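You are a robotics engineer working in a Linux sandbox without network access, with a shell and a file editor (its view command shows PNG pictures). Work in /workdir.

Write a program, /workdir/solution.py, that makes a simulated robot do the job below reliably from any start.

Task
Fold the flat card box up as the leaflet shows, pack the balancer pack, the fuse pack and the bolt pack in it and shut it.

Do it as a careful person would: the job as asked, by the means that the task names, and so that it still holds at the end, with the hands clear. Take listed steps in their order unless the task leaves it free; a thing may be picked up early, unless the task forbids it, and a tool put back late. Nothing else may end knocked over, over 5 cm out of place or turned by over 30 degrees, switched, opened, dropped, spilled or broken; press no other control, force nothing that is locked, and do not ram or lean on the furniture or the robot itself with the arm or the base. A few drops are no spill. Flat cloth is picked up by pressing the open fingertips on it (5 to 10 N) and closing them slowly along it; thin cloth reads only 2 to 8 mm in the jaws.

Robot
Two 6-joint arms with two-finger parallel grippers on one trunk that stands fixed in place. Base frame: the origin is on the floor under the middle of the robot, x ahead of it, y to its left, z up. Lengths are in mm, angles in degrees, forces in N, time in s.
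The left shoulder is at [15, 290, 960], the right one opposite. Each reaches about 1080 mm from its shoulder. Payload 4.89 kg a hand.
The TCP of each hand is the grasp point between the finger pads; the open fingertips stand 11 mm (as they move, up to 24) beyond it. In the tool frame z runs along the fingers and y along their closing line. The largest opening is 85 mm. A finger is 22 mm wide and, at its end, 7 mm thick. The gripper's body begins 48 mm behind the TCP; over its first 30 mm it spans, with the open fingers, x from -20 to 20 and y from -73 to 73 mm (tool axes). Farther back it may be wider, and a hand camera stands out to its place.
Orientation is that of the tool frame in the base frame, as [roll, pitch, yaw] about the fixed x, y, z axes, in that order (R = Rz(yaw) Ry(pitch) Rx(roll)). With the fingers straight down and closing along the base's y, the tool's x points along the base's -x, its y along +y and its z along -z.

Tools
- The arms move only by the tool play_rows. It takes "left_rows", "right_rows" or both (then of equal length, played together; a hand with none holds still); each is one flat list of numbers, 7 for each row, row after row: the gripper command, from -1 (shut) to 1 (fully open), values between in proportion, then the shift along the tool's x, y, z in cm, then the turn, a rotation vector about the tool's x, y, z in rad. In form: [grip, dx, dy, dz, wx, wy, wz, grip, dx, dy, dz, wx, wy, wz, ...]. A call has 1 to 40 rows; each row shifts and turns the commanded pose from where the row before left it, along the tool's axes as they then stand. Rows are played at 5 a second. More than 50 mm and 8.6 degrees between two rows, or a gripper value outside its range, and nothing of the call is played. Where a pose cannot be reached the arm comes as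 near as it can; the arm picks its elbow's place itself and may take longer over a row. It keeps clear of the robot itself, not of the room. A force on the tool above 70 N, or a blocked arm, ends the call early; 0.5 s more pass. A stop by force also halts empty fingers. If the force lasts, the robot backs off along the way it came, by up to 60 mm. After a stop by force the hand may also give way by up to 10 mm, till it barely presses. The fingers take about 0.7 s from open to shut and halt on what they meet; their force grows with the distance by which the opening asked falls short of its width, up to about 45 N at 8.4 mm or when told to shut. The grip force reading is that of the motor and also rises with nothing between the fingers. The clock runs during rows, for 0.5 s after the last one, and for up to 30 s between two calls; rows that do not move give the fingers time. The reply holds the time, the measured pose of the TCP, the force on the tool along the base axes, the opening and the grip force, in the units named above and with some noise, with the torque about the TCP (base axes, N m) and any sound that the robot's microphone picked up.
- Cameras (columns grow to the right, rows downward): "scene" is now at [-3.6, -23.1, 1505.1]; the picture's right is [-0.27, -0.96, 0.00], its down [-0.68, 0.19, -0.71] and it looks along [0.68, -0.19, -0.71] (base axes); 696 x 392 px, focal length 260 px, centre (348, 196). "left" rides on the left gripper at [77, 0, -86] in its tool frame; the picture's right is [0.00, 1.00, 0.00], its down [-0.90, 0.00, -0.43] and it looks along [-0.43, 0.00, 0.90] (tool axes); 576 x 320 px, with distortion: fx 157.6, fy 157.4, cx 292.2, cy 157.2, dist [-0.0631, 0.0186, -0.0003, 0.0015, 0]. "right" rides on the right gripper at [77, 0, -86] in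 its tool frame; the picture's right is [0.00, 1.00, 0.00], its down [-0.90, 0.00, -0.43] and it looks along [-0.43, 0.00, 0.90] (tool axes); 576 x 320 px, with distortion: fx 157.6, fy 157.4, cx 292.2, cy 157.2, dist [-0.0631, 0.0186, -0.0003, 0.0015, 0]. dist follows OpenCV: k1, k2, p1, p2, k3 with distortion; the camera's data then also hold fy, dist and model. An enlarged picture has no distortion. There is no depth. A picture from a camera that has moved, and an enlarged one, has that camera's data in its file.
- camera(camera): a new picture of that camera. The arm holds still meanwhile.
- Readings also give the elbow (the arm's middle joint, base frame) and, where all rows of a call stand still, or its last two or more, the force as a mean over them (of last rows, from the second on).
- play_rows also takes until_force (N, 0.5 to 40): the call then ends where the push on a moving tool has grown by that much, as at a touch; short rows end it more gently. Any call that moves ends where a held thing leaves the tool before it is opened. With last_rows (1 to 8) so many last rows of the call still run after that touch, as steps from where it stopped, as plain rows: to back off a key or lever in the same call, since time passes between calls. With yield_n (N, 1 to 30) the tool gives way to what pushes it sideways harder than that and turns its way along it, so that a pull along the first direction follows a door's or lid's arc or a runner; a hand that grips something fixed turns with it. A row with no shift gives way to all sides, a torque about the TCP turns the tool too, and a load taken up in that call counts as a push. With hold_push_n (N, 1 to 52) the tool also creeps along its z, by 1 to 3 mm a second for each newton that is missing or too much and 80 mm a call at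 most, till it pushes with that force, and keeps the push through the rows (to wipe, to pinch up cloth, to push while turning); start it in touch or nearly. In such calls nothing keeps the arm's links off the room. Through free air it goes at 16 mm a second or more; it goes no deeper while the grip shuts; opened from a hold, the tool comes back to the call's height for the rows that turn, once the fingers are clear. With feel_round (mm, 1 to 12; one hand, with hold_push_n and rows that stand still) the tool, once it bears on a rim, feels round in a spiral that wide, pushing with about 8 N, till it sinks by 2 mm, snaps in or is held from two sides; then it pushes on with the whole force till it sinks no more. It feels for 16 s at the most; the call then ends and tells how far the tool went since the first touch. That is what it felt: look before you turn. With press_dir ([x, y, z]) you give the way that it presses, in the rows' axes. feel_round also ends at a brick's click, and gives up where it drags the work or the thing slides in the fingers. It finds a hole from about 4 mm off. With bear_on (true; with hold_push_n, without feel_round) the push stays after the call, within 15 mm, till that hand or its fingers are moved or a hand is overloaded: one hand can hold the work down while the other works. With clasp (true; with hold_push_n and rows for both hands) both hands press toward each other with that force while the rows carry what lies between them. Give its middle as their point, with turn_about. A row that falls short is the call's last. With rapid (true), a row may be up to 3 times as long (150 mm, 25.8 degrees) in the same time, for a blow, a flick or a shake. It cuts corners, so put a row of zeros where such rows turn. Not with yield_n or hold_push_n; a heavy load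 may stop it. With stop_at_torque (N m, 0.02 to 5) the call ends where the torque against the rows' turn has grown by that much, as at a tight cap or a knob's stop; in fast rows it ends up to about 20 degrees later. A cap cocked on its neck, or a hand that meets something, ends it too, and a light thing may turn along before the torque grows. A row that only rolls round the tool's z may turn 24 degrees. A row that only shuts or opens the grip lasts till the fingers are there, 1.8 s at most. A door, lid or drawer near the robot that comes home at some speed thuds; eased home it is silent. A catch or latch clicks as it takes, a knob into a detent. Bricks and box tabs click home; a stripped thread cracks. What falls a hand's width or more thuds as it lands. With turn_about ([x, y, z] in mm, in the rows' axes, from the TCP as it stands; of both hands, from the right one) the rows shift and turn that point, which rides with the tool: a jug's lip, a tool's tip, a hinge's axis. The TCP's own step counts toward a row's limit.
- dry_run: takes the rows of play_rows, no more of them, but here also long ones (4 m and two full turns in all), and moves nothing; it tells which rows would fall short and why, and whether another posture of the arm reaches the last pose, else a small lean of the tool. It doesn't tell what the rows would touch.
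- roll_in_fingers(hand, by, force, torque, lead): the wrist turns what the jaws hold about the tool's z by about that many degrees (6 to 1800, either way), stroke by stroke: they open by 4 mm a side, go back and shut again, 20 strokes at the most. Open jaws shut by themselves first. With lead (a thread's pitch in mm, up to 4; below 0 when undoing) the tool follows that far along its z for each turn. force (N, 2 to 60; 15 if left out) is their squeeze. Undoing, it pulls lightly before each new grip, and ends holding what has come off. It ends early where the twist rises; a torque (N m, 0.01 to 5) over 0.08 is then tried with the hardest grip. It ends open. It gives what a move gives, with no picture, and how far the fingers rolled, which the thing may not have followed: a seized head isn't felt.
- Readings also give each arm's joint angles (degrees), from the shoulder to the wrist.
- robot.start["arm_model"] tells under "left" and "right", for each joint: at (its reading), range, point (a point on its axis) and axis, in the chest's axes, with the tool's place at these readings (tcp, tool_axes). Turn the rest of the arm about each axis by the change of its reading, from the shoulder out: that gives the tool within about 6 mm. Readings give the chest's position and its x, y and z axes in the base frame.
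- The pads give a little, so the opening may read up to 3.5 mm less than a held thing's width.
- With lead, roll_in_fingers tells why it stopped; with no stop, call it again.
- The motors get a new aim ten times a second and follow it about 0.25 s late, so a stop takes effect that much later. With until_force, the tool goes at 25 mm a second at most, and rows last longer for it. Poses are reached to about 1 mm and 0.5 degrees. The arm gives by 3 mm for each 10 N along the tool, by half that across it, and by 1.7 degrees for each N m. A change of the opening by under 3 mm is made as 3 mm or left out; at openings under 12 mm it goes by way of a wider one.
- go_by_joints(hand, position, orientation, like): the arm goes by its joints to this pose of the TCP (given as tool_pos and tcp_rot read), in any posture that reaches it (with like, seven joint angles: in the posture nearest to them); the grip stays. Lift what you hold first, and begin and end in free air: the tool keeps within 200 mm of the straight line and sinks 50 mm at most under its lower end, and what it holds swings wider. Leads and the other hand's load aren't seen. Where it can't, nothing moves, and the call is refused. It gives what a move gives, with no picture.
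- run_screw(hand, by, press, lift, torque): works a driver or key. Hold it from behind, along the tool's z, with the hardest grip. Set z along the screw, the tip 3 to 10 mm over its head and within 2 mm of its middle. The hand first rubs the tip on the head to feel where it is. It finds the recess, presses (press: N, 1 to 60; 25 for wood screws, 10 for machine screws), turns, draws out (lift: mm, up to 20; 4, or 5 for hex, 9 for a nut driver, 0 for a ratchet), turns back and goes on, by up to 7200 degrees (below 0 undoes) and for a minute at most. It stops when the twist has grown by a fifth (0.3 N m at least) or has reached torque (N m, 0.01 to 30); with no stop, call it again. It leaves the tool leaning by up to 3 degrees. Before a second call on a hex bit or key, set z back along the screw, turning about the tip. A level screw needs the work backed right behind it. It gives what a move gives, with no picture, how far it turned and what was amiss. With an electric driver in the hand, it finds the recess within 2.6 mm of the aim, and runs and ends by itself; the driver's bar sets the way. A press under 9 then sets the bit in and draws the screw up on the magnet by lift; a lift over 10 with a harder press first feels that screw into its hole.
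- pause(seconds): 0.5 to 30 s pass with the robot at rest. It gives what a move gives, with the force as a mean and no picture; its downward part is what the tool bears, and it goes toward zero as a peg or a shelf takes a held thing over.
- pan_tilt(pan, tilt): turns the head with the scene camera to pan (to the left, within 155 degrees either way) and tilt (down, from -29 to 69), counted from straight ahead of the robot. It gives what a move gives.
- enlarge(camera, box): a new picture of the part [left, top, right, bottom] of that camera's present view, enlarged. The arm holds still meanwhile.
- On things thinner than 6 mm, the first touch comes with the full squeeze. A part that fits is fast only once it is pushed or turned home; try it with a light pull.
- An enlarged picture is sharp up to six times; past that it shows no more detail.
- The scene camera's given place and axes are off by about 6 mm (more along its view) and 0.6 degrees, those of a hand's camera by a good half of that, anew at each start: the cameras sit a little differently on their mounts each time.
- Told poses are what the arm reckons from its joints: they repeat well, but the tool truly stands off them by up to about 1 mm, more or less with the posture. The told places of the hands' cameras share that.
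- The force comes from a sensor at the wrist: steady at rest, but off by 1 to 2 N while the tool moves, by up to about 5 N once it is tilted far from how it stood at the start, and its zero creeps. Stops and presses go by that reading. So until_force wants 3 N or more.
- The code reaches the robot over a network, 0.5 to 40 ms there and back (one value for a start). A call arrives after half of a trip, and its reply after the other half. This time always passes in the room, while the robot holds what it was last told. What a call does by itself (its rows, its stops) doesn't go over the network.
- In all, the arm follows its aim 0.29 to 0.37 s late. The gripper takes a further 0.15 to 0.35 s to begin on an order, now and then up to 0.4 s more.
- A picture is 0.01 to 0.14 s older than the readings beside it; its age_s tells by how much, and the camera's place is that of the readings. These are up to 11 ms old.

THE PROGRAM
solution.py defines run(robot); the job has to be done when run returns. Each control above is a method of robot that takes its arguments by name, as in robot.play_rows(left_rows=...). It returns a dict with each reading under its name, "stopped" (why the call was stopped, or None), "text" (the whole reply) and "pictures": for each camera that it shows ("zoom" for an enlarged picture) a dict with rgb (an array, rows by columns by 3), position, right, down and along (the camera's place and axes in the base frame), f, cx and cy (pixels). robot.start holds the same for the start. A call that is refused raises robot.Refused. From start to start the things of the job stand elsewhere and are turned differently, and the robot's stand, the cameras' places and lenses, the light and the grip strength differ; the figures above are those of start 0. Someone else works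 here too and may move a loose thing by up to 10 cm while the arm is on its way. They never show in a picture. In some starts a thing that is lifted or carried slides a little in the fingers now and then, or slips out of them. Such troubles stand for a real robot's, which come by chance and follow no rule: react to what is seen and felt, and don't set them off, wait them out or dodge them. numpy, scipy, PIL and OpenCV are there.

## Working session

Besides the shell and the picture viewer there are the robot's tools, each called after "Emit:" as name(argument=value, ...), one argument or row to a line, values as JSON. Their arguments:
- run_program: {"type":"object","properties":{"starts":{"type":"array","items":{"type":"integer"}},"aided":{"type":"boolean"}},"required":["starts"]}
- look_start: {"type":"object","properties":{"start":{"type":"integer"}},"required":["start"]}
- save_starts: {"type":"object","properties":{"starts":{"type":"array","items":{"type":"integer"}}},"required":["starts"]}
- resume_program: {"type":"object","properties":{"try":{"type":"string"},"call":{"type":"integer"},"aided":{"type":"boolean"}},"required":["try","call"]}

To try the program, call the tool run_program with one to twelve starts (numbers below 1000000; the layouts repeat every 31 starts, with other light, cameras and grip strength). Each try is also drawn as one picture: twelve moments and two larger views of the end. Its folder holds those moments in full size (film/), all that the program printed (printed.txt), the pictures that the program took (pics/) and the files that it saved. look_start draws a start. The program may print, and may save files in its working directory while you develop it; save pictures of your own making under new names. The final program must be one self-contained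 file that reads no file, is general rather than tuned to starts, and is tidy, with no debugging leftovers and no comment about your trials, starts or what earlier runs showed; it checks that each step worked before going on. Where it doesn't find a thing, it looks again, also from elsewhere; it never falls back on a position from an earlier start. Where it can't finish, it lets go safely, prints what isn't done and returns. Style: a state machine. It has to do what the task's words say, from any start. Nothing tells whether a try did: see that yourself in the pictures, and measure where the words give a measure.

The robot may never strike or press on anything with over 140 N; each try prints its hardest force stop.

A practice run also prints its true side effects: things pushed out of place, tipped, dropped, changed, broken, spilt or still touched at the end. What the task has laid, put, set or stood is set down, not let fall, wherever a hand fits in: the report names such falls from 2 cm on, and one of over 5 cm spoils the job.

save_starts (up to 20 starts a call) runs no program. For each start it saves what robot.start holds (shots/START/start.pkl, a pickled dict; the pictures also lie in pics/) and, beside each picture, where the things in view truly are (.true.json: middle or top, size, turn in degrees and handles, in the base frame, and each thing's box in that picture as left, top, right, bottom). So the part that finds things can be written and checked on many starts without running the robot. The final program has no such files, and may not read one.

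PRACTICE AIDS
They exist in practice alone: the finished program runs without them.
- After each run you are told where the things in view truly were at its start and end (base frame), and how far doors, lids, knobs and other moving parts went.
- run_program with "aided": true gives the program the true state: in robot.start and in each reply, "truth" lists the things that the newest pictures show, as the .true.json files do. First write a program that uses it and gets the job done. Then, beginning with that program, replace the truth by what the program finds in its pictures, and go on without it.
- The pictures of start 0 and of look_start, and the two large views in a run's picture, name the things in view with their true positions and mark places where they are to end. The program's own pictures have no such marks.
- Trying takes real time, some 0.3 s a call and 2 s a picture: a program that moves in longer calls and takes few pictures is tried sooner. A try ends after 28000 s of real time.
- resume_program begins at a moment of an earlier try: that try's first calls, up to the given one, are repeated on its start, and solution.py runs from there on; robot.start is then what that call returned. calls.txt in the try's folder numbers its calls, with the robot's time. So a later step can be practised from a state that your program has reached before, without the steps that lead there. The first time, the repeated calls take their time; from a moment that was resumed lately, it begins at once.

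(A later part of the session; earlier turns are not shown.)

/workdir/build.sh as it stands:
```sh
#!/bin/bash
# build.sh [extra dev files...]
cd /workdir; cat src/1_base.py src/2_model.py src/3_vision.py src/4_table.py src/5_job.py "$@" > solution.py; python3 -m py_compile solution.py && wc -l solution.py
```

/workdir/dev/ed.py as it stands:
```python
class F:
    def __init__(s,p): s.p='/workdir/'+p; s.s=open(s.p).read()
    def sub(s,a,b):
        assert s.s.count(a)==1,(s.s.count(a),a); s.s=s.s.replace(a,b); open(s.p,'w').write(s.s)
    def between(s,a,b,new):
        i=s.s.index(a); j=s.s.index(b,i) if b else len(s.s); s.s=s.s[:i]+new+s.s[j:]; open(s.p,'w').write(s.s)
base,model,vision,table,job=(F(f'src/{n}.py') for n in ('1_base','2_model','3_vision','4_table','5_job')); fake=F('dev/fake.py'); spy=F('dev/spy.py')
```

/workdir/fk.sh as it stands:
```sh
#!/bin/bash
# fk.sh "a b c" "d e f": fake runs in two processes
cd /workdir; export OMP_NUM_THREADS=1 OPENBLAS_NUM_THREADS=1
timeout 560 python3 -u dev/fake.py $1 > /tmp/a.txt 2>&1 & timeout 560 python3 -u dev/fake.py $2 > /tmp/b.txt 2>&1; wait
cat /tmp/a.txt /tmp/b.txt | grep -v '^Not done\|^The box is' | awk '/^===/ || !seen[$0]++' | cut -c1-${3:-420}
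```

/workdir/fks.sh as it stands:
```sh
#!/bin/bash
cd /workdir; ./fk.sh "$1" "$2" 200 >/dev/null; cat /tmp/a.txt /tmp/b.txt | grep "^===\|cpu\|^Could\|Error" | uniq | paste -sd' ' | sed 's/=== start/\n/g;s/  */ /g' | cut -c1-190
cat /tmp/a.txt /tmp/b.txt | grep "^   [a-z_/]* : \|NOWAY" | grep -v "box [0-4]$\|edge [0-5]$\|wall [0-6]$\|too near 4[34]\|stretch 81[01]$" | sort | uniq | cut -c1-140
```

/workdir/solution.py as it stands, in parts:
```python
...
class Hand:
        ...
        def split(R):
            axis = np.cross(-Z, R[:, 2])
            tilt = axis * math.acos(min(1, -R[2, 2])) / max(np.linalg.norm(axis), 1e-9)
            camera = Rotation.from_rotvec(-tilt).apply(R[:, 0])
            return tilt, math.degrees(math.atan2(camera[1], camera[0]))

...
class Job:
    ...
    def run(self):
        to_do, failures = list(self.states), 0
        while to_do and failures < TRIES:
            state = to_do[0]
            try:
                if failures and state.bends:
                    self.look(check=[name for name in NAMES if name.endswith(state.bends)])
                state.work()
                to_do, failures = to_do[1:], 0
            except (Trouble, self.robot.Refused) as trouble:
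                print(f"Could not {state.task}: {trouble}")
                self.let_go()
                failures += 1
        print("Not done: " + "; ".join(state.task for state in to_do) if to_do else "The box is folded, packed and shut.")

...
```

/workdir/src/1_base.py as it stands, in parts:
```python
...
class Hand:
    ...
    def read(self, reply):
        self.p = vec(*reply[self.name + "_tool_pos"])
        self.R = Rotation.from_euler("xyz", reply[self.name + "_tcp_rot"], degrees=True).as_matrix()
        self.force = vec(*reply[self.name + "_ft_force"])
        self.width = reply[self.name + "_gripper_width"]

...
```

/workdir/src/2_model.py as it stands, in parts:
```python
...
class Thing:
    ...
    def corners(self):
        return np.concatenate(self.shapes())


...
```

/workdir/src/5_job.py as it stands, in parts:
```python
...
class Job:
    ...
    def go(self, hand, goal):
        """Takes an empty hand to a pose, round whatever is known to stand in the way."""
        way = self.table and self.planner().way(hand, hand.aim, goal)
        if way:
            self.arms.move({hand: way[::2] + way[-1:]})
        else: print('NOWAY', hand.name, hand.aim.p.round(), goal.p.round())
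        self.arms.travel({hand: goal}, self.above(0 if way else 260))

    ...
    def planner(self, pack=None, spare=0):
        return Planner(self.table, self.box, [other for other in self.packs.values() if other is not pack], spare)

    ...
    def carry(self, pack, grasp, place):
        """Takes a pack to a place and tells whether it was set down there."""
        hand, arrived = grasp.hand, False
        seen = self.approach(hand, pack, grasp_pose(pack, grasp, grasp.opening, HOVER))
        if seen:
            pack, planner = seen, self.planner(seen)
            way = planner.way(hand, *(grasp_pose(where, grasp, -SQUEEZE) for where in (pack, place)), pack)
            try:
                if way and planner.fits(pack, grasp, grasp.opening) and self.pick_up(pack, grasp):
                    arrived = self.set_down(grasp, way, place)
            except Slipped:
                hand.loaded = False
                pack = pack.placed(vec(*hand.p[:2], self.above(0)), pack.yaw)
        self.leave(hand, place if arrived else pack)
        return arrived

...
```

```bash
cd /workdir && cat > /tmp/e.py <<'EOF'
exec(open('/workdir/dev/ed.py').read())
job.sub('''            pack, planner = seen, self.planner(seen)
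''','''            planner = self.planner(seen)
            fits = np.abs(seen.corners() - pack.corners()).max() < 4 or planner.fits(seen, grasp, grasp.opening)
            pack = seen
''')
job.sub('if way and planner.fits(pack, grasp, grasp.opening) and self.pick_up','if way and fits and self.pick_up')
job.sub('''        else: print('NOWAY', hand.name, hand.aim.p.round(), goal.p.round())
''','')
EOF
python3 /tmp/e.py; cat runs/068_*/printed.txt | sort | uniq -c; cat src/1_base.py
```

```text
      8 The box is folded, packed and shut.
"""Folds the flat card box, packs the three packs in it and shuts it.

Lengths are in mm, angles in degrees, forces in N. The box's own frame has its origin on the
table under the middle of the floor, x toward the robot (once the box is laid out), y toward
the lid and z up.
"""
import math
from collections import Counter, namedtuple
from itertools import islice, product

import cv2
import numpy as np
from scipy.spatial import ConvexHull
from scipy.spatial.transform import Rotation
from scipy.stats import siegelslopes

X, Y, Z = np.eye(3)


class Trouble(Exception):
    """A step did not work out."""


class Slipped(Trouble):
    """What a hand carried has left it."""


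# ---------------------------------------------------------------- geometry

def vec(*values):
    return np.array(values, float)


def unit(v):
    return np.asarray(v, float) / np.linalg.norm(v)


def sin_cos(angle):
    return math.sin(math.radians(angle)), math.cos(math.radians(angle))


def wrap(angle, period=360):
    return (angle + period / 2) % period - period / 2


def turn(axis, angle):
    x, y, z = unit(axis)
    s, c = sin_cos(angle)
    K = np.array([[0, -z, y], [z, 0, -x], [-y, x, 0]])
    return np.eye(3) + s * K + (1 - c) * K @ K


def tool_axes(along, camera):
    """Orientation with the fingers along one direction and the camera toward another."""
    z = unit(along)
    x = unit(camera - z * (camera @ z))
    return np.c_[x, np.cross(z, x), z]


def leaning(toward_y, toward_x=0, roll=0):
    """Fingers down with the camera toward x, then rolled, and the hand's body leant over."""
    return turn(Y, toward_x) @ turn(X, -toward_y) @ turn(Z, roll) @ tool_axes(-Z, X)


# ---------------------------------------------------------------- the arms

Pose = namedtuple("Pose", "p R grip")

FULL_GRIP = 85
PAD_HALF_WIDTH = 11
PAD_THICKNESS = 6.5
FINGER_FLARE = 28            # how steeply a finger's back spreads from its tip
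UPPER_ARM, FOREARM = 425, 392
STRETCH_LIMIT = 803          # from the shoulder to the forearm's end
ROLL_LIMIT = 168
BALL = np.array([58 * unit(v) for v in product((-1, 0, 1), repeat=3) if any(v)])


def tip_reach(grip):
    """How far the fingertips stand beyond the TCP."""
    return math.sqrt(57.5 ** 2 - (grip / 2 - 5.6) ** 2) - 33.2


def lowest_tip(R, grip=0):
    """The point of the fingertips that meets a level top first, in tool axes."""
    corners = np.array([(x * PAD_HALF_WIDTH, y * (grip / 2 + PAD_THICKNESS), tip_reach(grip))
                        for x in (-1, 1) for y in (-1, 1)])
    height = corners @ R[2]
    return corners[height < height.min() + 0.5].mean(0)


def finger_points(grip):
    """Points along the outer edges of both fingers, in tool axes."""
    tip, half = tip_reach(grip), grip / 2
    lines = [[(11, half + 6.5, tip), (11, half + 6.5, tip - 36)],
             [(11, half, tip), (11, half, tip - 36)],
             [(7, half + 12.5, tip - 7), (7, half + 30, tip - 44), (6, 62, -65)],
             [(19.5, half + 8, tip - 44), (19.5, 20, -90)]]
    quarter = np.concatenate([np.linspace(a, b, 19) for line in lines for a, b in zip(line, line[1:])])
    return np.concatenate([quarter * (x, y, 1) for x in (-1, 1) for y in (-1, 1)])


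def hand_points(grip):
    """The fingers, the palm, the wrist, the camera and the box opposite it, in tool axes."""
    rings = [(radius * c, radius * s, z) for radius, z in ((38, -100), (38, -135), (42, -170), (60, -205), (60, -280))
             for s, c in map(sin_cos, range(0, 360, 20))]
    blocks = [(x, y, z) for x in (*range(-57, -35, 6), *range(42, 103, 6)) for y in (-17, 0, 17) for z in (-123, -81)]
    return np.concatenate([finger_points(grip), rings, blocks])


class Hand:
    """One arm: its readings, where it is aimed and what it can reach."""

    def __init__(self, name, reply):
        self.name = name
        self.side = 1 if name == "left" else -1
        self.shoulder = vec(60, 420 * self.side, 960)
        self.bearing = None
        self.loaded = False
        self.read(reply)
        self.aim = Pose(self.p, self.R, min(self.width, FULL_GRIP))

    def read(self, reply):
        self.p = vec(*reply[self.name + "_tool_pos"])
        self.R = Rotation.from_euler("xyz", reply[self.name + "_tcp_rot"], degrees=True).as_matrix()
        self.force = vec(*reply[self.name + "_ft_force"])
        self.width = reply[self.name + "_gripper_width"]

    def sync(self):
        self.aim = Pose(self.p, self.R, self.aim.grip)

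    def shifted(self, shift):
        return self.aim._replace(p=self.aim.p + shift)

    def gripping(self, grip):
        return self.aim._replace(grip=grip)

    def wrist(self, p, R):
        """The forearm's end and the two wrist joints after it at a pose."""
        last = p - 242 * R[:, 2] - self.shoulder
        swing = math.atan2(last[1], last[0]) + self.side * math.asin(134 / max(134, math.hypot(*last[:2])))
        ahead = vec(math.cos(swing), math.sin(swing), 0)
        first = last - 100 * unit(Z * (ahead @ R[:, 2]) - ahead * R[2, 2])
        return self.shoulder + [ahead * (ahead @ first) + Z * first[2], first, last]

    def posture(self, p, R):
        """The arm's stretch and the last joint's roll at a pose."""
        end, first, last = self.wrist(p, R)
        link = (last - first) @ R
        return np.linalg.norm(end - self.shoulder), math.degrees(math.atan2(link[1], -link[0]))

    def limbs(self, pose):
        """A row of balls that enclose the forearm and the wrist at a pose."""
        end, first, last = self.wrist(pose.p, pose.R)
        line, stretch = unit(end - self.shoulder), np.linalg.norm(end - self.shoulder)
        along = (stretch ** 2 + UPPER_ARM ** 2 - FOREARM ** 2) / (2 * stretch)
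        elbow = self.shoulder + line * along + unit(Z - line * line[2]) * math.sqrt(max(UPPER_ARM ** 2 - along ** 2, 0))
        return np.array([*np.linspace(elbow, end, 7), (end + first) / 2, first, last])[:, None] + BALL

    def reaches(self, pose, spare=0):
        stretch, roll = self.posture(pose.p, pose.R)
        return stretch < STRETCH_LIMIT + 7 - 2 * spare and abs(roll) < ROLL_LIMIT - spare

    def lean_to_reach(self, tip, R, axis):
        """R, turned about the axis as far as it takes to get the fingertips to a point."""
        for angle in range(45):
            leant = turn(axis, angle) @ R
            if self.posture(tip - tip_reach(0) * leant[:, 2], leant)[0] < STRETCH_LIMIT - 5:
                return leant
        raise Trouble(f"the {self.name} hand does not reach the box")

    def sweep(self, start, goal, count=12):
        """Poses along a line; the hand rolls the way round that its last joint allows."""
        def split(R):
            axis = np.cross(-Z, R[:, 2])
            tilt = axis * math.acos(min(1, -R[2, 2])) / max(np.linalg.norm(axis), 1e-9)
            camera = Rotation.from_rotvec(-tilt).apply(R[:, 0])
            return tilt, math.degrees(math.atan2(camera[1], camera[0]))

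        (tilt0, roll0), (tilt1, roll1) = split(start.R), split(goal.R)
        joint = self.posture(start.p, start.R)[1] - self.posture(goal.p, goal.R)[1]
        roll = joint + wrap(roll1 - roll0 - joint)
        tilt1 = turn(Z, -roll) @ tilt1
        return [Pose(start.p + (goal.p - start.p) * t,
                     turn(Z, roll * t) @ Rotation.from_rotvec(tilt0 + (tilt1 - tilt0) * t).as_matrix()
                     @ leaning(0, 0, roll0), goal.grip) for t in np.linspace(0, 1, count + 1)[1:]]


def steps_between(start, goal, step, twist):
    angle = np.degrees(Rotation.from_matrix(start.R.T @ goal.R).magnitude())
    return max(1, math.ceil(max(np.linalg.norm(goal.p - start.p) / step, angle / twist)))


def subdivide(start, way, step, twist):
    poses = []
    for goal in way:
        count = steps_between(start, goal, step, twist)
        spin = Rotation.from_matrix(start.R.T @ goal.R).as_rotvec()
        poses += [Pose(start.p + (goal.p - start.p) * t, start.R @ Rotation.from_rotvec(spin * t).as_matrix(),
                       goal.grip) for t in np.linspace(0, 1, count + 1)[1:]]
        start = goal
    return poses


class Arms:
    """Turns ways through poses into rows and keeps the hands' readings up to date."""

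    def __init__(self, robot):
        self.robot = robot
        self.left, self.right = self.hands = Hand("left", robot.start), Hand("right", robot.start)
        self.clicks = 0

    def play(self, paths, **options):
        """One call of play_rows; gives the reason if it was stopped."""
        for hand, path in paths.items():
            rows = []
            for pose in path:
                rows += [2 * pose.grip / FULL_GRIP - 1, *(hand.aim.R.T @ (pose.p - hand.aim.p) / 10),
                         *Rotation.from_matrix(hand.aim.R.T @ pose.R).as_rotvec()]
                hand.aim = pose
            options[hand.name + "_rows"] = [float(value) for value in rows]
        reply = self.robot.play_rows(**options)
        self.clicks += str(reply.get("heard", "")).count("click")
        for hand in self.hands:
            hand.read(reply)
            if reply["stopped"] or hand not in paths:
                hand.sync()
        if "left the tool" in (reply["stopped"] or "") and any(hand.loaded for hand in paths):
            raise Slipped(reply["stopped"])
        return reply["stopped"]

    def move(self, ways, step=40, twist=8, still=0):
        """Takes each hand through its poses, then rests there for so many rows."""
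        for _ in range(4):
            paths = {hand: subdivide(hand.aim, way, step, twist) for hand, way in ways.items()}
            length = max(map(len, paths.values())) + still
            paths = {hand: path + path[-1:] * (length - len(path)) for hand, path in paths.items()}
            for first in range(0, length, 40):
                stopped = self.play({hand: path[first:first + 40] for hand, path in paths.items()})
                if stopped:
                    break
            else:
                return
            if "left the tool" not in stopped:
                break
            misses = sum(np.linalg.norm([pose.p - hand.p for pose in path[first:first + 40]], axis=1)
                         for hand, path in paths.items())
            ways = {hand: path[first + int(np.argmin(misses)):] for hand, path in paths.items()}
            still = 0
        raise Trouble(stopped)

    def feel(self, hand, pose, force, step=2):
        """Goes slowly toward a pose; tells whether it touched something on the way."""
        return bool(self.play({hand: subdivide(hand.aim, [pose], step, 8)[:40]}, until_force=force))

    def travel(self, goals, height):
        """Takes hands up to a height, across, and down to their goals."""
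        ways = {}
        for hand, goal in goals.items():
            start, end = (pose._replace(p=vec(*pose.p[:2], max(pose.p[2], height))) for pose in (hand.aim, goal))
            ways[hand] = [start, *hand.sweep(start, end, steps_between(start, end, 45, 7.5)), goal]
        self.move(ways, step=46, still=2)
        for hand, goal in goals.items():
            hand.sync()
            if np.linalg.norm(hand.p - goal.p) > 15:
                raise Trouble(f"the {hand.name} hand fell short of its goal")

    def bear(self, hand, force, place):
        """Presses straight down and keeps on pressing while the other hand works."""
        hand.bearing = place
        self.play({hand: [hand.aim] * 3}, hold_push_n=force, bear_on=True, press_dir=list(map(float, -hand.aim.R[2])))
        hand.sync()
        if hand.force[2] < force / 3:
            raise Trouble(f"the {hand.name} hand found nothing to hold down")

    def lift(self, hand, by):
        """Goes straight up, off whatever the hand presses on."""
        hand.sync()
        hand.bearing = None
        self.move({hand: [hand.shifted(Z * by)]}, step=25, still=2)
        hand.sync()
```

```bash
cd /workdir && sed -n 417,590p src/5_job.py
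```

```text
    def fold_ear(self, hand, name, overbend):
        """Sweeps an upright fingertip round the end of a side, taking the ear with it."""
        outward, onward = PANELS[PANELS[name].parent].out, PANELS[name].out
        hinge = outward * (SIDE_X + 15 * sin_cos(self.box.angles[PANELS[name].parent])[1]) + onward * EAR_Y + Z * 16
        R = self.upright(hand, hinge + outward * 62 + onward * 42 + Z * 70)
        tip = finger_points(0) - Z * tip_reach(0)
        tip = tip[tip[:, 2] > -7.5] @ R.T

        def pose_at(angle, gap=0):
            s, c = sin_cos(angle)
            normal = outward * c + onward * s
            point = hinge + (onward * c - outward * s) * 42 + normal * (HALF_CARD + gap - (tip @ normal).min())
            return self.box.pose(point, R, Z * tip_reach(0))

        angle = self.box.angles[name] - 5 if self.box.angles[name] > 20 else -25
        self.arms.travel({hand: pose_at(angle, 22 + 40 * abs(R[0, 2]))}, self.above(110))
        self.crease(hand, pose_at, angle, overbend, overbend - 25)
        last = pose_at(overbend - 60)
        self.arms.move({hand: [last._replace(p=last.p + Z * 65)]}, step=10)

    def fold_until(self, names, least, hand, aside, fold):
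        """Folds each panel, and again with more overbend while it springs back too far."""
        for extra in (0, 6, 12):
            short = [name for name in names if self.box.angles[name] < least]
            for name in short:
                fold(name, extra)
            self.step_aside(hand, aside)
            ears = [name for name in NAMES if PANELS[name].parent in short]
            self.look({**dict.fromkeys(short, least + 5), **dict.fromkeys(ears, -20)}, names)
            if all(self.box.angles[name] >= least - extra / 3 for name in names):
                return
        raise Trouble(f"the {' and the '.join(names)} did not stay folded")

    def step_aside(self, hand, y):
        self.arms.travel({hand: Pose(self.box.to_base((40, y, 140)), self.box.axes @ leaning(-15 * hand.side), 0)},
                         self.above(115))

    def fold_sides(self):
        self.hold(self.left, *FLOOR_HOLD, 40)
        self.fold_until(["near side", "far side"], 84, self.right, 190,
                        lambda name, extra: self.fold_up(name, 35, 167 + extra / 2))

    def fold_back_ears(self):
        self.hold(self.left, *FLOOR_HOLD, 40)
        self.fold_until(["far back ear", "near back ear"], 90, self.right, 240,
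                        lambda name, extra: self.fold_ear(self.right, name, 166 + extra))

    def fold_far_front_ear(self):
        self.hold(self.left, vec(45, -160, 3), leaning(-30, 10), 40)
        self.fold_front_ear(self.right, "far")

    def fold_near_front_ear(self):
        self.hand_over()
        self.fold_front_ear(self.left, "near")

    def fold_front_ear(self, hand, where):
        """Folding the ear tips its side out, so the side is stood up again."""
        side = f"{where} side"

        def fold(name, extra):
            self.fold_ear(hand, name, 143 + extra)
            R = self.upright(hand, PANELS[side].out * 125 + vec(0, -45, 90))
            start, end, off = (self.box.bent({side: angle}).touching(side, 46, -45, R) for angle in (66, 96, 76))
            self.arms.travel({hand: start}, self.above(110))
            self.arms.move({hand: [end, end, end, off, off._replace(p=off.p + Z * 24)]}, step=6)

        self.fold_until([f"{where} front ear"], 77, hand, -240 * hand.side, fold)

    def hand_over(self, spot=BACK_HOLD, force=35):
        """The right hand takes over holding the box."""
        if self.right.bearing is None:
            self.release(self.left)
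            self.step_aside(self.left, -240)
        self.hold(self.right, *spot, force)

    def crease_inner_wall(self):
        """Bends the outer of the wall's two top creases alone; the other gives when the wall is rolled."""
        for y, bend, least in ((-135, 80, 30), (-86, 146, 65)):
            if self.box.angles["inner wall"] < least:
                self.hand_over((vec(0, y, 3), leaning(44)), 45)
                self.lift_edge(self.left, leaning(-20, 48), "inner wall", 38, lambda a: {"inner wall": a}, bend)
                self.step_aside(self.left, -240)
                self.look({"inner wall": least + 12, "front wall": 1}, ["inner wall"])
            if self.box.angles["inner wall"] < least:
                raise Trouble("the inner wall did not stay bent")

    def raise_front_wall(self):
        if self.box.angles["front wall"] < 30:
            self.hand_over((vec(0, 20, 3), leaning(38)))
            self.lift_edge(self.left, leaning(-20, 48), "front wall", 40, lambda a: {"front wall": a}, 84)
            self.step_aside(self.left, -240)
            self.look({"front wall": 48}, ["front wall"])
        if self.box.angles["front wall"] < 30:
            raise Trouble("the front wall did not stay up")

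    def close_front(self):
        if not self.front_is_locked():
            self.hand_over()
            try:
                self.roll_front()
                self.lock_front()
            finally:
                self.leave_front()
            if not self.front_is_locked():
                raise Trouble("the front wall sprang open again")

    def front_is_locked(self):
        """Tries the locked and the sprung shape on the picture; only a locked wall stays upright."""
        locked, sprung = ({"front wall": wall, "wall top": top, "inner wall": inner} for wall, top, inner in ((90, 83, 96), (48, 20, 74)))
        view = self.scene.look_at(self.box.corners(), 20)
        self.look(max(locked, sprung, key=lambda shape: fit_box([view], self.box.bent(shape), list(shape))))
        return self.box.angles["front wall"] >= 80

    def roll_front(self):
        """Raises the front wall, straddles it and closes the jaws, which rolls it over the ears."""
        hand, box = self.left, self.box
        tilt = box.axes.T @ hand.lean_to_reach(box.to_base((0, -50, 40)), box.axes @ leaning(0, 8), box.axes @ Y) @ leaning(0).T

        def outer_tip(y, z, grip, lean):
            return box.pose(vec(50, y, z), tilt @ leaning(-lean), vec(0, grip / 2, tip_reach(grip)), grip)

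        def raising(angle):
            s, c = sin_cos(angle)
            return outer_tip(FRONT_Y - 48 * c, HALF_CARD + 48 * s, 46, np.clip(105 - angle, 20, 55))

        way = [raising(angle) for angle in np.linspace(box.angles["front wall"] - 10, 93, 10)]
        self.arms.travel({hand: way[0]._replace(p=way[0].p - box.axes @ Y * 32)}, self.above(115))
        self.arms.move({hand: way}, step=10, still=2)
        self.arms.move({hand: [outer_tip(-72, 40, 46, 20), outer_tip(-72.5, 35, 46, 10)]}, step=4, twist=3)
        for y, z, grip, lean in ((-73, 35, 40, 8), (-73.5, 27, 31, 8), (-74, 20, 22, 7), (-75, 16, 16, 5), (-75.5, 16, 9, 0)):
            squeeze = grip if lean else 0
            way = [hand.gripping(squeeze)] * 2 + [outer_tip(y, z, grip, lean)._replace(grip=squeeze)]
            self.arms.move({hand: way}, step=3, twist=3, still=2 if lean else 6)
            if hand.width > grip + 11:
                raise Trouble("the front wall does not roll over")

    def lock_front(self):
        """Presses on the rolled wall while the left jaws work its tabs to their slots."""
        left, right, clicks = self.left, self.right, self.arms.clicks
        self.arms.lift(right, 95)
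        self.press_on(right, *WALL_PRESS, 30)
        for force in (42, 52, 52):
            for grip in (9, 3, 10, 7, 13, 3, 10):
                self.arms.move({left: [left.gripping(grip)]}, still=5)
                if self.arms.clicks >= clicks + 2:
                    self.box.angles.update(dict.fromkeys(("near side", "far side", "near front ear", "far front ear"), 89.5))
                    return
            self.arms.bear(right, force, right.bearing)
        self.arms.lift(right, 45)
        self.press_on(right, *BACK_HOLD, 30)
        raise Trouble("the tabs did not click home")

    def leave_front(self):
        """The jaws open wide, so that they come free even of a wall that springs open."""
        hand = self.left
        self.arms.move({hand: [hand.gripping(FULL_GRIP)]}, still=5)
        self.arms.move({hand: [hand.shifted(Z * 70), hand.shifted(self.box.axes @ vec(0, -170, 100))]}, step=25)
        self.release(self.right)
        self.step_aside(self.right, 170)

    def slide_tray(self):
        goal = self.table.lid_place(self.box)
        self.look_over_table()
        self.clear_way(goal)
        self.bring_to(goal, {self.left: TRAY_HOLD, self.right: (vec(0, 210, 3), leaning(10))})

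    def fold_lid_edges(self):
        self.step_aside(self.right, 330)
        self.hold(self.left, vec(0, 170, 3), leaning(-35), 40)
        self.fold_until(["near wing", "far wing"], 88, self.right, 360, lambda name, extra: self.fold_up(name, 31, 162 + extra))
        hand = self.right
        for bend in (100, 108, 116):
            if self.box.angles["flap"] > 43:
                return
```

```bash
cd /workdir && sed -n 1,58p src/2_model.py; sed -n 1,178p src/3_vision.py; sed -n 212,331p src/3_vision.py
```

```text
# ---------------------------------------------------------------- the box and the packs

TABLE_HEIGHT = 740           # a first guess; the hand feels for the real one
HALF_CARD = 1.5
SIDE_X, EAR_Y, FRONT_Y, BACK_Y, LID_Y, FLAP_Y, WING_X = 91.4, 70.7, -74.1, 74.2, 129.2, 267.1, 87
RIM = 58                     # height of the rolled front wall


class Panel:
    """A piece of the flat blank. Its outline begins and ends on the crease to its parent."""

    def __init__(self, parent, outline, mirror=(1, 1)):
        self.parent = parent
        self.outline = np.array([(x * mirror[0], y * mirror[1], HALF_CARD) for x, y in outline])
        self.hinge = (self.outline[0] + self.outline[-1]) / 2
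        self.along = np.abs(unit(self.outline[0] - self.outline[-1]))
        across = np.cross(Z, self.along)
        self.out = across * np.sign(across @ (self.outline.mean(0) - self.hinge))
        self.axis = np.cross(self.out, Z)
        self.length = ((self.outline - self.hinge) @ self.out).max()
        self.bounds = ConvexHull(self.outline[:, :2]).equations

    def beyond(self, points):
        """How far points of the flat blank's plane lie outside the outline."""
        return (points[:, :2] @ self.bounds[:, :2].T + self.bounds[:, 2]).max(1)


def mirrored(half):
    return half + [(-x, y) for x, y in reversed(half)]


def lay_out_panels():
    panels = {
        "floor": Panel(None, mirrored([(SIDE_X, FRONT_Y), (SIDE_X, BACK_Y)])),
        "front wall": Panel("floor", mirrored([(93, FRONT_Y), (93, -129.1)])),
        "wall top": Panel("front wall", mirrored([(88.5, -129.1), (88.5, -136.1)])),
        "inner wall": Panel("wall top", mirrored([(88.5, -136.1), (86, -190), (69, -190), (69, -193),
                                                  (33, -193), (33, -190)])),
        "back wall": Panel("floor", mirrored([(92.2, BACK_Y), (92.2, LID_Y)])),
        "lid": Panel("back wall", mirrored([(WING_X, LID_Y), (WING_X, FLAP_Y)])),
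        "flap": Panel("lid", mirrored([(82, FLAP_Y), (70, 313)])),
    }
    side = [(SIDE_X, -EAR_Y), (146.4, -EAR_Y), (146.4, EAR_Y), (SIDE_X, EAR_Y)]
    ear = [(95, EAR_Y), (95, 130.7), (135, 130.7), (145, 110.7), (145, EAR_Y)]
    wing = [(WING_X, 133), (103, 140.5), (116.3, 153.6), (125.5, 168.7), (134, 186), (134, 243), (WING_X, 260)]
    for sign, where in ((1, "near"), (-1, "far")):
        panels[f"{where} side"] = Panel("floor", side, (sign, 1))
        panels[f"{where} back ear"] = Panel(f"{where} side", ear, (sign, 1))
        panels[f"{where} front ear"] = Panel(f"{where} side", ear, (sign, -1))
        panels[f"{where} wing"] = Panel("lid", wing, (sign, 1))
    return panels


PANELS = lay_out_panels()
READY_TO_PACK = {**dict.fromkeys(PANELS, 90.0), "floor": 0.0, "back wall": 42.0, "lid": 3.0, "flap": 52.0}



# ---------------------------------------------------------------- pictures

class Camera:
    """A camera, with how far it sits off its told place (shift and turn, in its own axes)."""

    def __init__(self, robot, name, hand=None):
        self.robot, self.name, self.hand = robot, name, hand
        self.error = np.zeros(6)
        self.spread = vec(3, 3, 4, 0.4, 0.4, 0.4) * (1 if hand else 2)
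        self.table_warmth = -0.18
        self.remember(robot.start["pictures"][name])

    def remember(self, picture):
        self.whole = picture
        self.held_at = self.hand and (self.hand.p, self.hand.R)

    def overview(self):
        self.remember(self.robot.camera(camera=self.name)["pictures"][self.name])
        return View(self, self.whole)

    def look_at(self, points, margin):
        """An enlarged picture of these points and a margin round them."""
        points = np.concatenate([points + vec(x, y, 0) * margin for x in (-1, 1) for y in (-1, 1)])
        if self.hand:
            p, R = self.held_at
            points = p + (points - self.hand.p) @ self.hand.R @ R.T
        whole = View(self, self.whole)
        pixels, size = whole.project(points), vec(*whole.rgb.shape[1::-1])
        low = np.clip(pixels.min(0), 0, size - 40)
        box = [float(value) for value in (*low, *np.clip(pixels.max(0), low + 40, size))]
        return View(self, self.robot.enlarge(camera=self.name, box=box)["pictures"]["zoom"])


class View:
    """A picture together with the geometry of its camera."""

    def __init__(self, camera, picture):
        self.camera, self.picture = camera, picture
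        self.rgb = cv2.GaussianBlur(np.asarray(picture["rgb"], np.float32), (0, 0), 0.7)
        self.f = picture["f"]
        self.correct()

    def learn_table_colour(self, points):
        """Takes the table's colour from those of these points on it that show."""
        rgb = self.colours(self.project(points)[None])[0]
        warmth = np.log((rgb[:, 0] + 4) / (rgb[:, 2] + 4))[rgb.max(1) > 70]
        if (warmth < 0.1).sum() > 30:
            self.camera.table_warmth = np.median(warmth[warmth < 0.1])

    def correct(self):
        told = np.c_[self.picture["right"], self.picture["down"], self.picture["along"]]
        self.position = self.picture["position"] + told @ self.camera.error[:3]
        self.axes = told @ Rotation.from_rotvec(np.radians(self.camera.error[3:])).as_matrix()

    def project(self, points):
        local = (points - self.position) @ self.axes
        centre = vec(self.picture["cx"], self.picture["cy"]) - 0.5
        return centre + self.f * local[..., :2] / np.maximum(local[..., 2:], 1)

    def colours(self, pixels):
        """The colours at a two-dimensional array of pixels; black outside the picture."""
        return cv2.remap(self.rgb, np.clip(pixels, -9, 9999).astype(np.float32), None, cv2.INTER_LINEAR)

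    def black_out(self, points):
        cv2.fillConvexPoly(self.rgb, cv2.convexHull(self.project(points).astype(np.int32)), (0, 0, 0))

    def kinds(self, rgb):
        """Which of these colours belong to the table, the card and each pack; light off the card tints white."""
        red, green, blue = np.moveaxis(np.log(rgb + 4), -1, 0)
        warm, yellow = red - blue - self.camera.table_warmth, green - (red + blue) / 2
        dim, lit, glare = rgb.max(-1) > 26, rgb.max(-1) > 62, rgb.min(-1) > 238
        return {"sure": lit & ~glare,
                "table": lit & (warm > -0.25) & (warm < 0.11),
                "card": dim & (warm > 0.55) & (red - green < 0.55) & (yellow < 0.33),
                "blue": dim & (warm < -0.45),
                "yellow": dim & (yellow > 0.34),
                "white": lit & (warm > 0.11) & (warm < 0.52) | glare,
                "cream": lit & (warm > 0.11) & (warm < 0.68) | glare,
                "buff": lit & (warm > 0.11) & (warm < 0.85) | glare}


class Grid:
    """Square cells on the table's top; rows run along x and columns along y."""

    def __init__(self, low, high, z, cell):
        self.low, self.z, self.cell = vec(*low[:2]), z, cell
        x, y = np.meshgrid(np.arange(low[0], high[0], cell), np.arange(low[1], high[1], cell), indexing="ij")
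        self.points = np.stack([x, y, np.full(x.shape, z)], -1)
        self.shape = x.shape

    def cells(self, points):
        index = np.clip(np.rint((points[..., :2] - self.low) / self.cell), 0, np.subtract(self.shape, 1)).astype(int)
        return index[..., 0], index[..., 1]

    def cover(self, shapes, eye=None):
        """The cells under convex shapes, or those that the shapes hide from an eye."""
        mask = np.zeros(self.shape, np.uint8)
        for shape in shapes:
            if eye is not None:
                shape = eye + (shape - eye) * (self.z - eye[2]) / np.minimum(shape[:, 2:] - eye[2], -10)
            corners = np.rint((shape[:, 1::-1] - self.low[::-1]) / self.cell * 16).astype(np.int32)
            cv2.fillConvexPoly(mask, cv2.convexHull(corners), 1, shift=4)
        return mask > 0

    def distance(self, mask):
        """Each cell's distance from the nearest marked one."""
        return cv2.distanceTransform((~mask).astype(np.uint8), cv2.DIST_L2, 5).clip(0, 1e4) * self.cell


class Match(namedtuple("Match", "score thing")):
    def or_better(self, score, thing):
        return Match(score, thing) if score > self.score else self


def match(view, thing, kind, reach, yaws, cell):
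    """Slides and turns a thing's silhouette over the picture; gives the best score (to 1) and place.

    A stripe of the thing's colour that is too long for it, such as the next table, counts neither way.
    """
    radius = 1.3 * np.linalg.norm(thing.corners() - thing.origin, axis=1).max() + 20
    grid = Grid(thing.origin[:2] - radius - reach, thing.origin[:2] + radius + reach, thing.origin[2], cell)
    patch = Grid(thing.origin - radius, thing.origin + radius, thing.origin[2], cell)
    kinds = view.kinds(view.colours(view.project(grid.points)))
    speck, lettering = (np.ones((2 * round(size / cell) + 1,) * 2, np.uint8) for size in (1.2, 5))
    own = cv2.morphologyEx(kinds[kind].astype(np.uint8), cv2.MORPH_OPEN, speck)
    own = cv2.morphologyEx(own, cv2.MORPH_CLOSE, lettering)
    stripe = cv2.morphologyEx(own, cv2.MORPH_OPEN, np.ones((2 * round(0.9 * radius / cell) + 1, 1), np.uint8), borderValue=0)
    within = np.select([stripe > 0, own > 0, kinds["sure"]], [0, 1, -1]).astype(np.float32)
    around = np.select([stripe > 0, own > 0, kinds["table"] | kinds["card"]], [0.6, -1, 1], 0.6).astype(np.float32)
    best = Match(-1, thing)
    for yaw in yaws:
        inside = patch.cover(thing.placed(thing.origin, yaw).shapes(), view.position)
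        ring = (patch.distance(inside) < 6 + 1.5 * cell) & ~inside
        scores = sum(cv2.matchTemplate(evidence, (weight * part / part.sum()).astype(np.float32), cv2.TM_CCORR)
                     for evidence, part, weight in ((within, inside, 0.6), (around, ring, 0.4)))
        _, score, _, (column, row) = cv2.minMaxLoc(scores)
        best = best.or_better(score, thing.placed(thing.origin + vec(*(vec(row, column) * cell - reach), 0), yaw))
    return best


def match_colour(view, guess, reach):
    """Looks for a pack's colour within reach of a guess, lying on any of its faces."""
    length, width, height = PACK_SIZES[guess.name]
    best = Match(-1, guess)
    for size, doubt in (((length, width, height), 0), ((length, height, width), 0.07), ((width, height, length), 0.07)):
        for colour in PACK_COLOURS[guess.name]:
            _, pack = match(view, Pack(guess.name, guess.origin, 0, size), colour, reach, range(0, 180, 10), 3)
            score, pack = match(view, pack, colour, 10, pack.yaw + np.arange(-9, 10, 1.5), 1)
            best = best.or_better(score - doubt, pack)
            if best.score > 0.82:
                return best
    return best


def match_rim(view, pack, reach):
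    """Like match, but by the four edges of a pack's top, which show from close by even under glare."""
    (length, width, height), best = pack.size, Match(-1, pack)
    offsets = Grid(-vec(length, width) / 2 - reach, vec(length, width) / 2 + reach + 1, height, 1).points
    for yaw in range(0, 180, 2):
        turned = pack.placed(pack.origin, yaw)
        tone = np.log(view.colours(view.project(turned.to_base(offsets))) + 12)
        ends, sides = (np.tanh(np.linalg.norm(slope, axis=2) / 0.12) for slope in np.gradient(tone, axis=(0, 1)))
        ends = cv2.blur(ends, (width - 1, 1))[:, width // 2:-width // 2]
        sides = cv2.blur(sides, (1, length - 1))[length // 2:-length // 2]
        edges = np.array([ends[:-length], ends[length:], sides[:, :-width], sides[:, width:]])
        _, score, _, (column, row) = cv2.minMaxLoc((edges.min(0) + edges.mean(0)) / 2)
        best = best.or_better(score, pack.placed(turned.to_base((row - reach, column - reach, 0)), yaw))
    return best


def shows_colour(view, pack):
    """Whether a pack's top, as placed, has the colour that it should have."""
    half = vec(*pack.size) / 2
    kinds = view.kinds(view.colours(view.project(pack.to_base(Grid(-half, half, pack.size[2], 2).points))))
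    return kinds[PACK_COLOURS[pack.name][-1]].mean() > 0.5


def hangs_on(name, ancestor):
    return name == ancestor or bool(name) and hangs_on(PANELS[name].parent, ancestor)


EDGE_POINT, EDGE_OUT, EDGE_PANEL, EDGE_CREASE = sample_outlines()
MOVED_BY = {ancestor: np.array([hangs_on(name, ancestor) for name in NAMES])[EDGE_PANEL] for ancestor in NAMES}


class Edges:
    """The edges of a box that a view should show, and how strong the picture's edges are beside them."""

    def __init__(self, view, box, search):
        frames = box.frames()
        R, shift = (np.array(part)[EDGE_PANEL] for part in zip(*frames.values()))
        middle = np.einsum("nij,nj->ni", R, EDGE_POINT) + shift
        out, normal = np.einsum("nij,nj->ni", R, EDGE_OUT), R[:, :, 2]
        sight = view.position - middle
        distance = np.linalg.norm(sight, axis=1)
        facing = (sight * normal).sum(1) / distance
        to_face = normal * np.sign(facing)[:, None] * HALF_CARD
        to_face = np.where(EDGE_CREASE[:, None] > 0, 0.8 * (to_face + out * HALF_CARD), to_face)
        folded = np.array([box.angles[name] for name in NAMES])[EDGE_CREASE] > 45
        shown = ((EDGE_CREASE == 0) | folded & (facing < -0.25)) & ~self.hidden(view, frames, middle + to_face)
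        cut_shown = (EDGE_CREASE == 0) & ((sight * out).sum(1) > 0)

        pixel = view.project(middle + to_face)
        shown &= ((pixel > 4) & (pixel < vec(*view.rgb.shape[1::-1]) - 5)).all(1)
        slope = np.stack([view.project(middle + to_face + axis) - pixel for axis in (X, Y, Z)], -1)
        across = np.einsum("nij,nj->ni", slope, np.cross(normal, out))[:, ::-1] * (1, -1)
        across /= np.maximum(np.linalg.norm(across, axis=1, keepdims=True), 1e-9)
        scale = np.maximum(view.f / distance, 1.0)
        behind = np.where(cut_shown[:, None], view.project(middle - to_face), pixel)

        self.offsets = np.arange(-search, search + 0.1, 0.5)
        lanes = (across * scale[:, None])[:, None] * np.arange(-search - 1, search + 1.1, 0.5)[:, None]
        strips = [view.colours(line[:, None] + lanes) for line in (pixel, behind)]
        tones = [np.log(strip + 12) for strip in strips]
        strength = sum(np.tanh(np.linalg.norm(tone[:, 3:-1] - tone[:, 1:-3], axis=2) / 0.3) for tone in tones) / 2
        kinds = view.kinds(strips[0])
        near_card = cv2.dilate(kinds["card"].astype(np.uint8), np.ones((1, 25), np.uint8))
        self.index = np.flatnonzero(shown & ((kinds["card"] | kinds["table"]).mean(1) > 0.2))
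        self.strength = (strength * near_card[:, 2:-2])[self.index]
        self.points = middle[self.index]
        self.gradient = (np.einsum("ni,nij->nj", across, slope) / scale[:, None])[self.index]

    @staticmethod
    def hidden(view, frames, points):
        hidden = np.zeros(len(points), bool)
        for number, (name, (R, shift)) in enumerate(frames.items()):
            eye, flat = (view.position - shift) @ R - Z * HALF_CARD, (points - shift) @ R - Z * HALF_CARD
            behind = np.flatnonzero((flat[:, 2] * np.sign(eye[2]) < -2) & (EDGE_PANEL != number))
            hit = eye + (flat[behind] - eye) * eye[2] / (eye[2] - flat[behind, 2:])
            hidden[behind] |= PANELS[name].beyond(hit) < 2
        return hidden

    def misses(self, window):
        """For each point, how far off the likeliest edge lies, and its strength."""
        best = (self.strength * np.exp(-0.5 * (self.offsets / window) ** 2)).argmax(1)
        near = np.abs(self.offsets - self.offsets[best][:, None]) <= 1
        weight = near * self.strength ** 3 + 1e-9 * near
        return (weight @ self.offsets) / weight.sum(1), self.strength[np.arange(len(best)), best]

    def support(self, name="floor"):
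        """How well the picture bears out a panel and all that hangs on it, from 0 to 1."""
        found = self.strength[MOVED_BY[name][self.index]][:, np.abs(self.offsets) <= 1]
        return np.minimum(found.max(1, initial=0) / 0.4, 1).sum() / (len(found) + 4)


def scan_angle(views, box, name, low, high):
    """Tries a crease through a range of angles and keeps the one that the pictures bear out best."""
    def merit(angle):
        support = sum(Edges(view, box.bent({name: angle}), 5).support(name) for view in views) / len(views)
        return support - 0.002 * abs(angle - box.angles[name])

    box.angles[name] = float(max(np.arange(low, high, 130 / (PANELS[name].length + 10)), key=merit))


def fit_box(views, box, loose=(), windows=(6, 4, 2.5, 1.5, 1.5), calibrate=False, height_spread=0.01):
    """Fits the box's place and folded creases, and if asked the cameras' errors, to the pictures' edges."""
    creases = [name for name in NAMES if box.angles[name] or name in loose]
    cameras = list(dict.fromkeys(view.camera for view in views)) if calibrate else []
    spread = np.concatenate([[30, 30, height_spread, 10], [10 if name in loose else 1 for name in creases],
                             *[camera.spread for camera in cameras]])
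    moved = np.concatenate([np.zeros(4 + len(creases)), *[camera.error for camera in cameras]])
    for window in windows:
        frames, rows, misses, weights = box.frames(), [], [], []
        for view in views:
            edges = Edges(view, box, max(5, 2 * window))

            def swing(axis, pivot):
                return np.radians((np.cross(axis, edges.points - pivot) * edges.gradient).sum(1))

            columns = [*edges.gradient.T, swing(Z, box.origin)]
            for name in creases:
                R, shift = frames[name]
                columns.append(swing(R @ PANELS[name].axis, R @ PANELS[name].hinge + shift) * MOVED_BY[name][edges.index])
            for camera in cameras:
                own = -float(camera is view.camera)
                columns += [own * edges.gradient @ axis for axis in view.axes.T]
                columns += [own * swing(axis, view.position) for axis in view.axes.T]
            miss, strength = edges.misses(window)
            rows.append(np.transpose(columns))
            misses.append(miss)
            weights.append(np.clip(strength / 0.4 - 0.3, 0, 1))
        rows, misses, weights = map(np.concatenate, (rows, misses, weights))
        step = np.zeros(len(spread))
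        for tolerance in (window, window / 2, window / 3, window / 3):
            weight = weights / (1 + ((misses - rows @ step) / max(tolerance, 0.7)) ** 2)
            step = np.linalg.solve((rows.T * weight) @ rows + np.diag(spread ** -2.0),
                                   (rows.T * weight) @ misses - moved / spread ** 2)
        moved += step
        box.origin, box.yaw = box.origin + step[:3], box.yaw + step[3]
        for name, change in zip(creases, step[4:]):
            box.angles[name] += change
        for camera, change in zip(cameras, step[4 + len(creases):].reshape(-1, 6)):
            camera.error = camera.error + change
        for view in views:
            view.correct()
    return min(Edges(view, box, 5).support() for view in views)
```

```bash
cd /workdir && cat > /tmp/e.py <<'EOF'
exec(open('/workdir/dev/ed.py').read())
vision.sub(', calibrate=False, height_spread=0.01):',', calibrate=False):')
vision.sub('[30, 30, height_spread, 10]','[30, 30, 0.01, 10]')
job.sub('''            except (Trouble, self.robot.Refused) as trouble:
                print(f"Could not {state.task}: {trouble}")''','''            except Exception as trouble:                      # whatever it is, the hands must not stay on the work
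                print(f"Could not {state.task}: {trouble}")''')
job.sub('''            planner = self.planner(seen)
            fits = np.abs(seen.corners() - pack.corners()).max() < 4 or planner.fits(seen, grasp, grasp.opening)
            pack = seen
''','''            as_planned = np.abs(seen.corners() - pack.corners()).max() < 4
            pack, planner = seen, self.planner(seen)
            fits = as_planned or planner.fits(pack, grasp, grasp.opening)
''')
EOF
python3 /tmp/e.py; ./build.sh; python3 - <<'EOF'
import ast,re,collections
s=open('/workdir/solution.py').read(); t=ast.parse(s)
c=collections.Counter(re.findall(r'[A-Za-z_]\w*',s))
names=set()
for n in ast.walk(t):
    if isinstance(n,(ast.FunctionDef,ast.ClassDef)): names.add(n.name)
    if isinstance(n,ast.Name) and isinstance(n.ctx,ast.Store): names.add(n.id)
    if isinstance(n,ast.Attribute) and isinstance(n.ctx,ast.Store): names.add(n.attr)
    if isinstance(n,ast.alias): names.add(n.asname or n.name)
    if isinstance(n,ast.FunctionDef):
        used={m.id for m in ast.walk(n) if isinstance(m,ast.Name) and isinstance(m.ctx,ast.Load)}
        for a in [a.arg for a in n.args.args]+[m.id for m in ast.walk(n) if isinstance(m,ast.Name) and isinstance(m.ctx,ast.Store)]:
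            if a not in used and a not in('_','self'): print('unused local',n.name,a)
print([n for n in names if c[n]<2])
print([(i+1,len(l)) for i,l in enumerate(s.split('\n')) if len(l)>125])
EOF
export OMP_NUM_THREADS=1; ./fks.sh "0 3 14" "7 12 19" | cut -c1-200 | tail -30
```

```text
1778 solution.py
[]
[(914, 126), (1051, 127), (1283, 137), (1478, 138), (1486, 128), (1499, 126), (1539, 128), (1722, 136)]

 0 (560, 100) 642 s, cpu 24 s; ba:l8 fu:r8 bo:l0 
 3 (660, 0) 716 s, cpu 39 s; bo:r0 fu:r0 ba:r34 ba:r0 fu:l0 bo:r0 
 14 (560, 50) 693 s, cpu 27 s; fu:r15 ba:l0 ba:l0 fu:l0 bo:l0 
 7 (560, 100) 642 s, cpu 26 s; ba:l0 fu:l0 bo:l0 
 12 (610, 50) 702 s, cpu 34 s; ba:r15 bo:r8 ba:l0 fu:l0 fu:l0 bo:r0 
 19 (660, 100) 694 s, cpu 27 s; fu:l0 bo:r25 ba:l8 fu:l0 bo:r0
```

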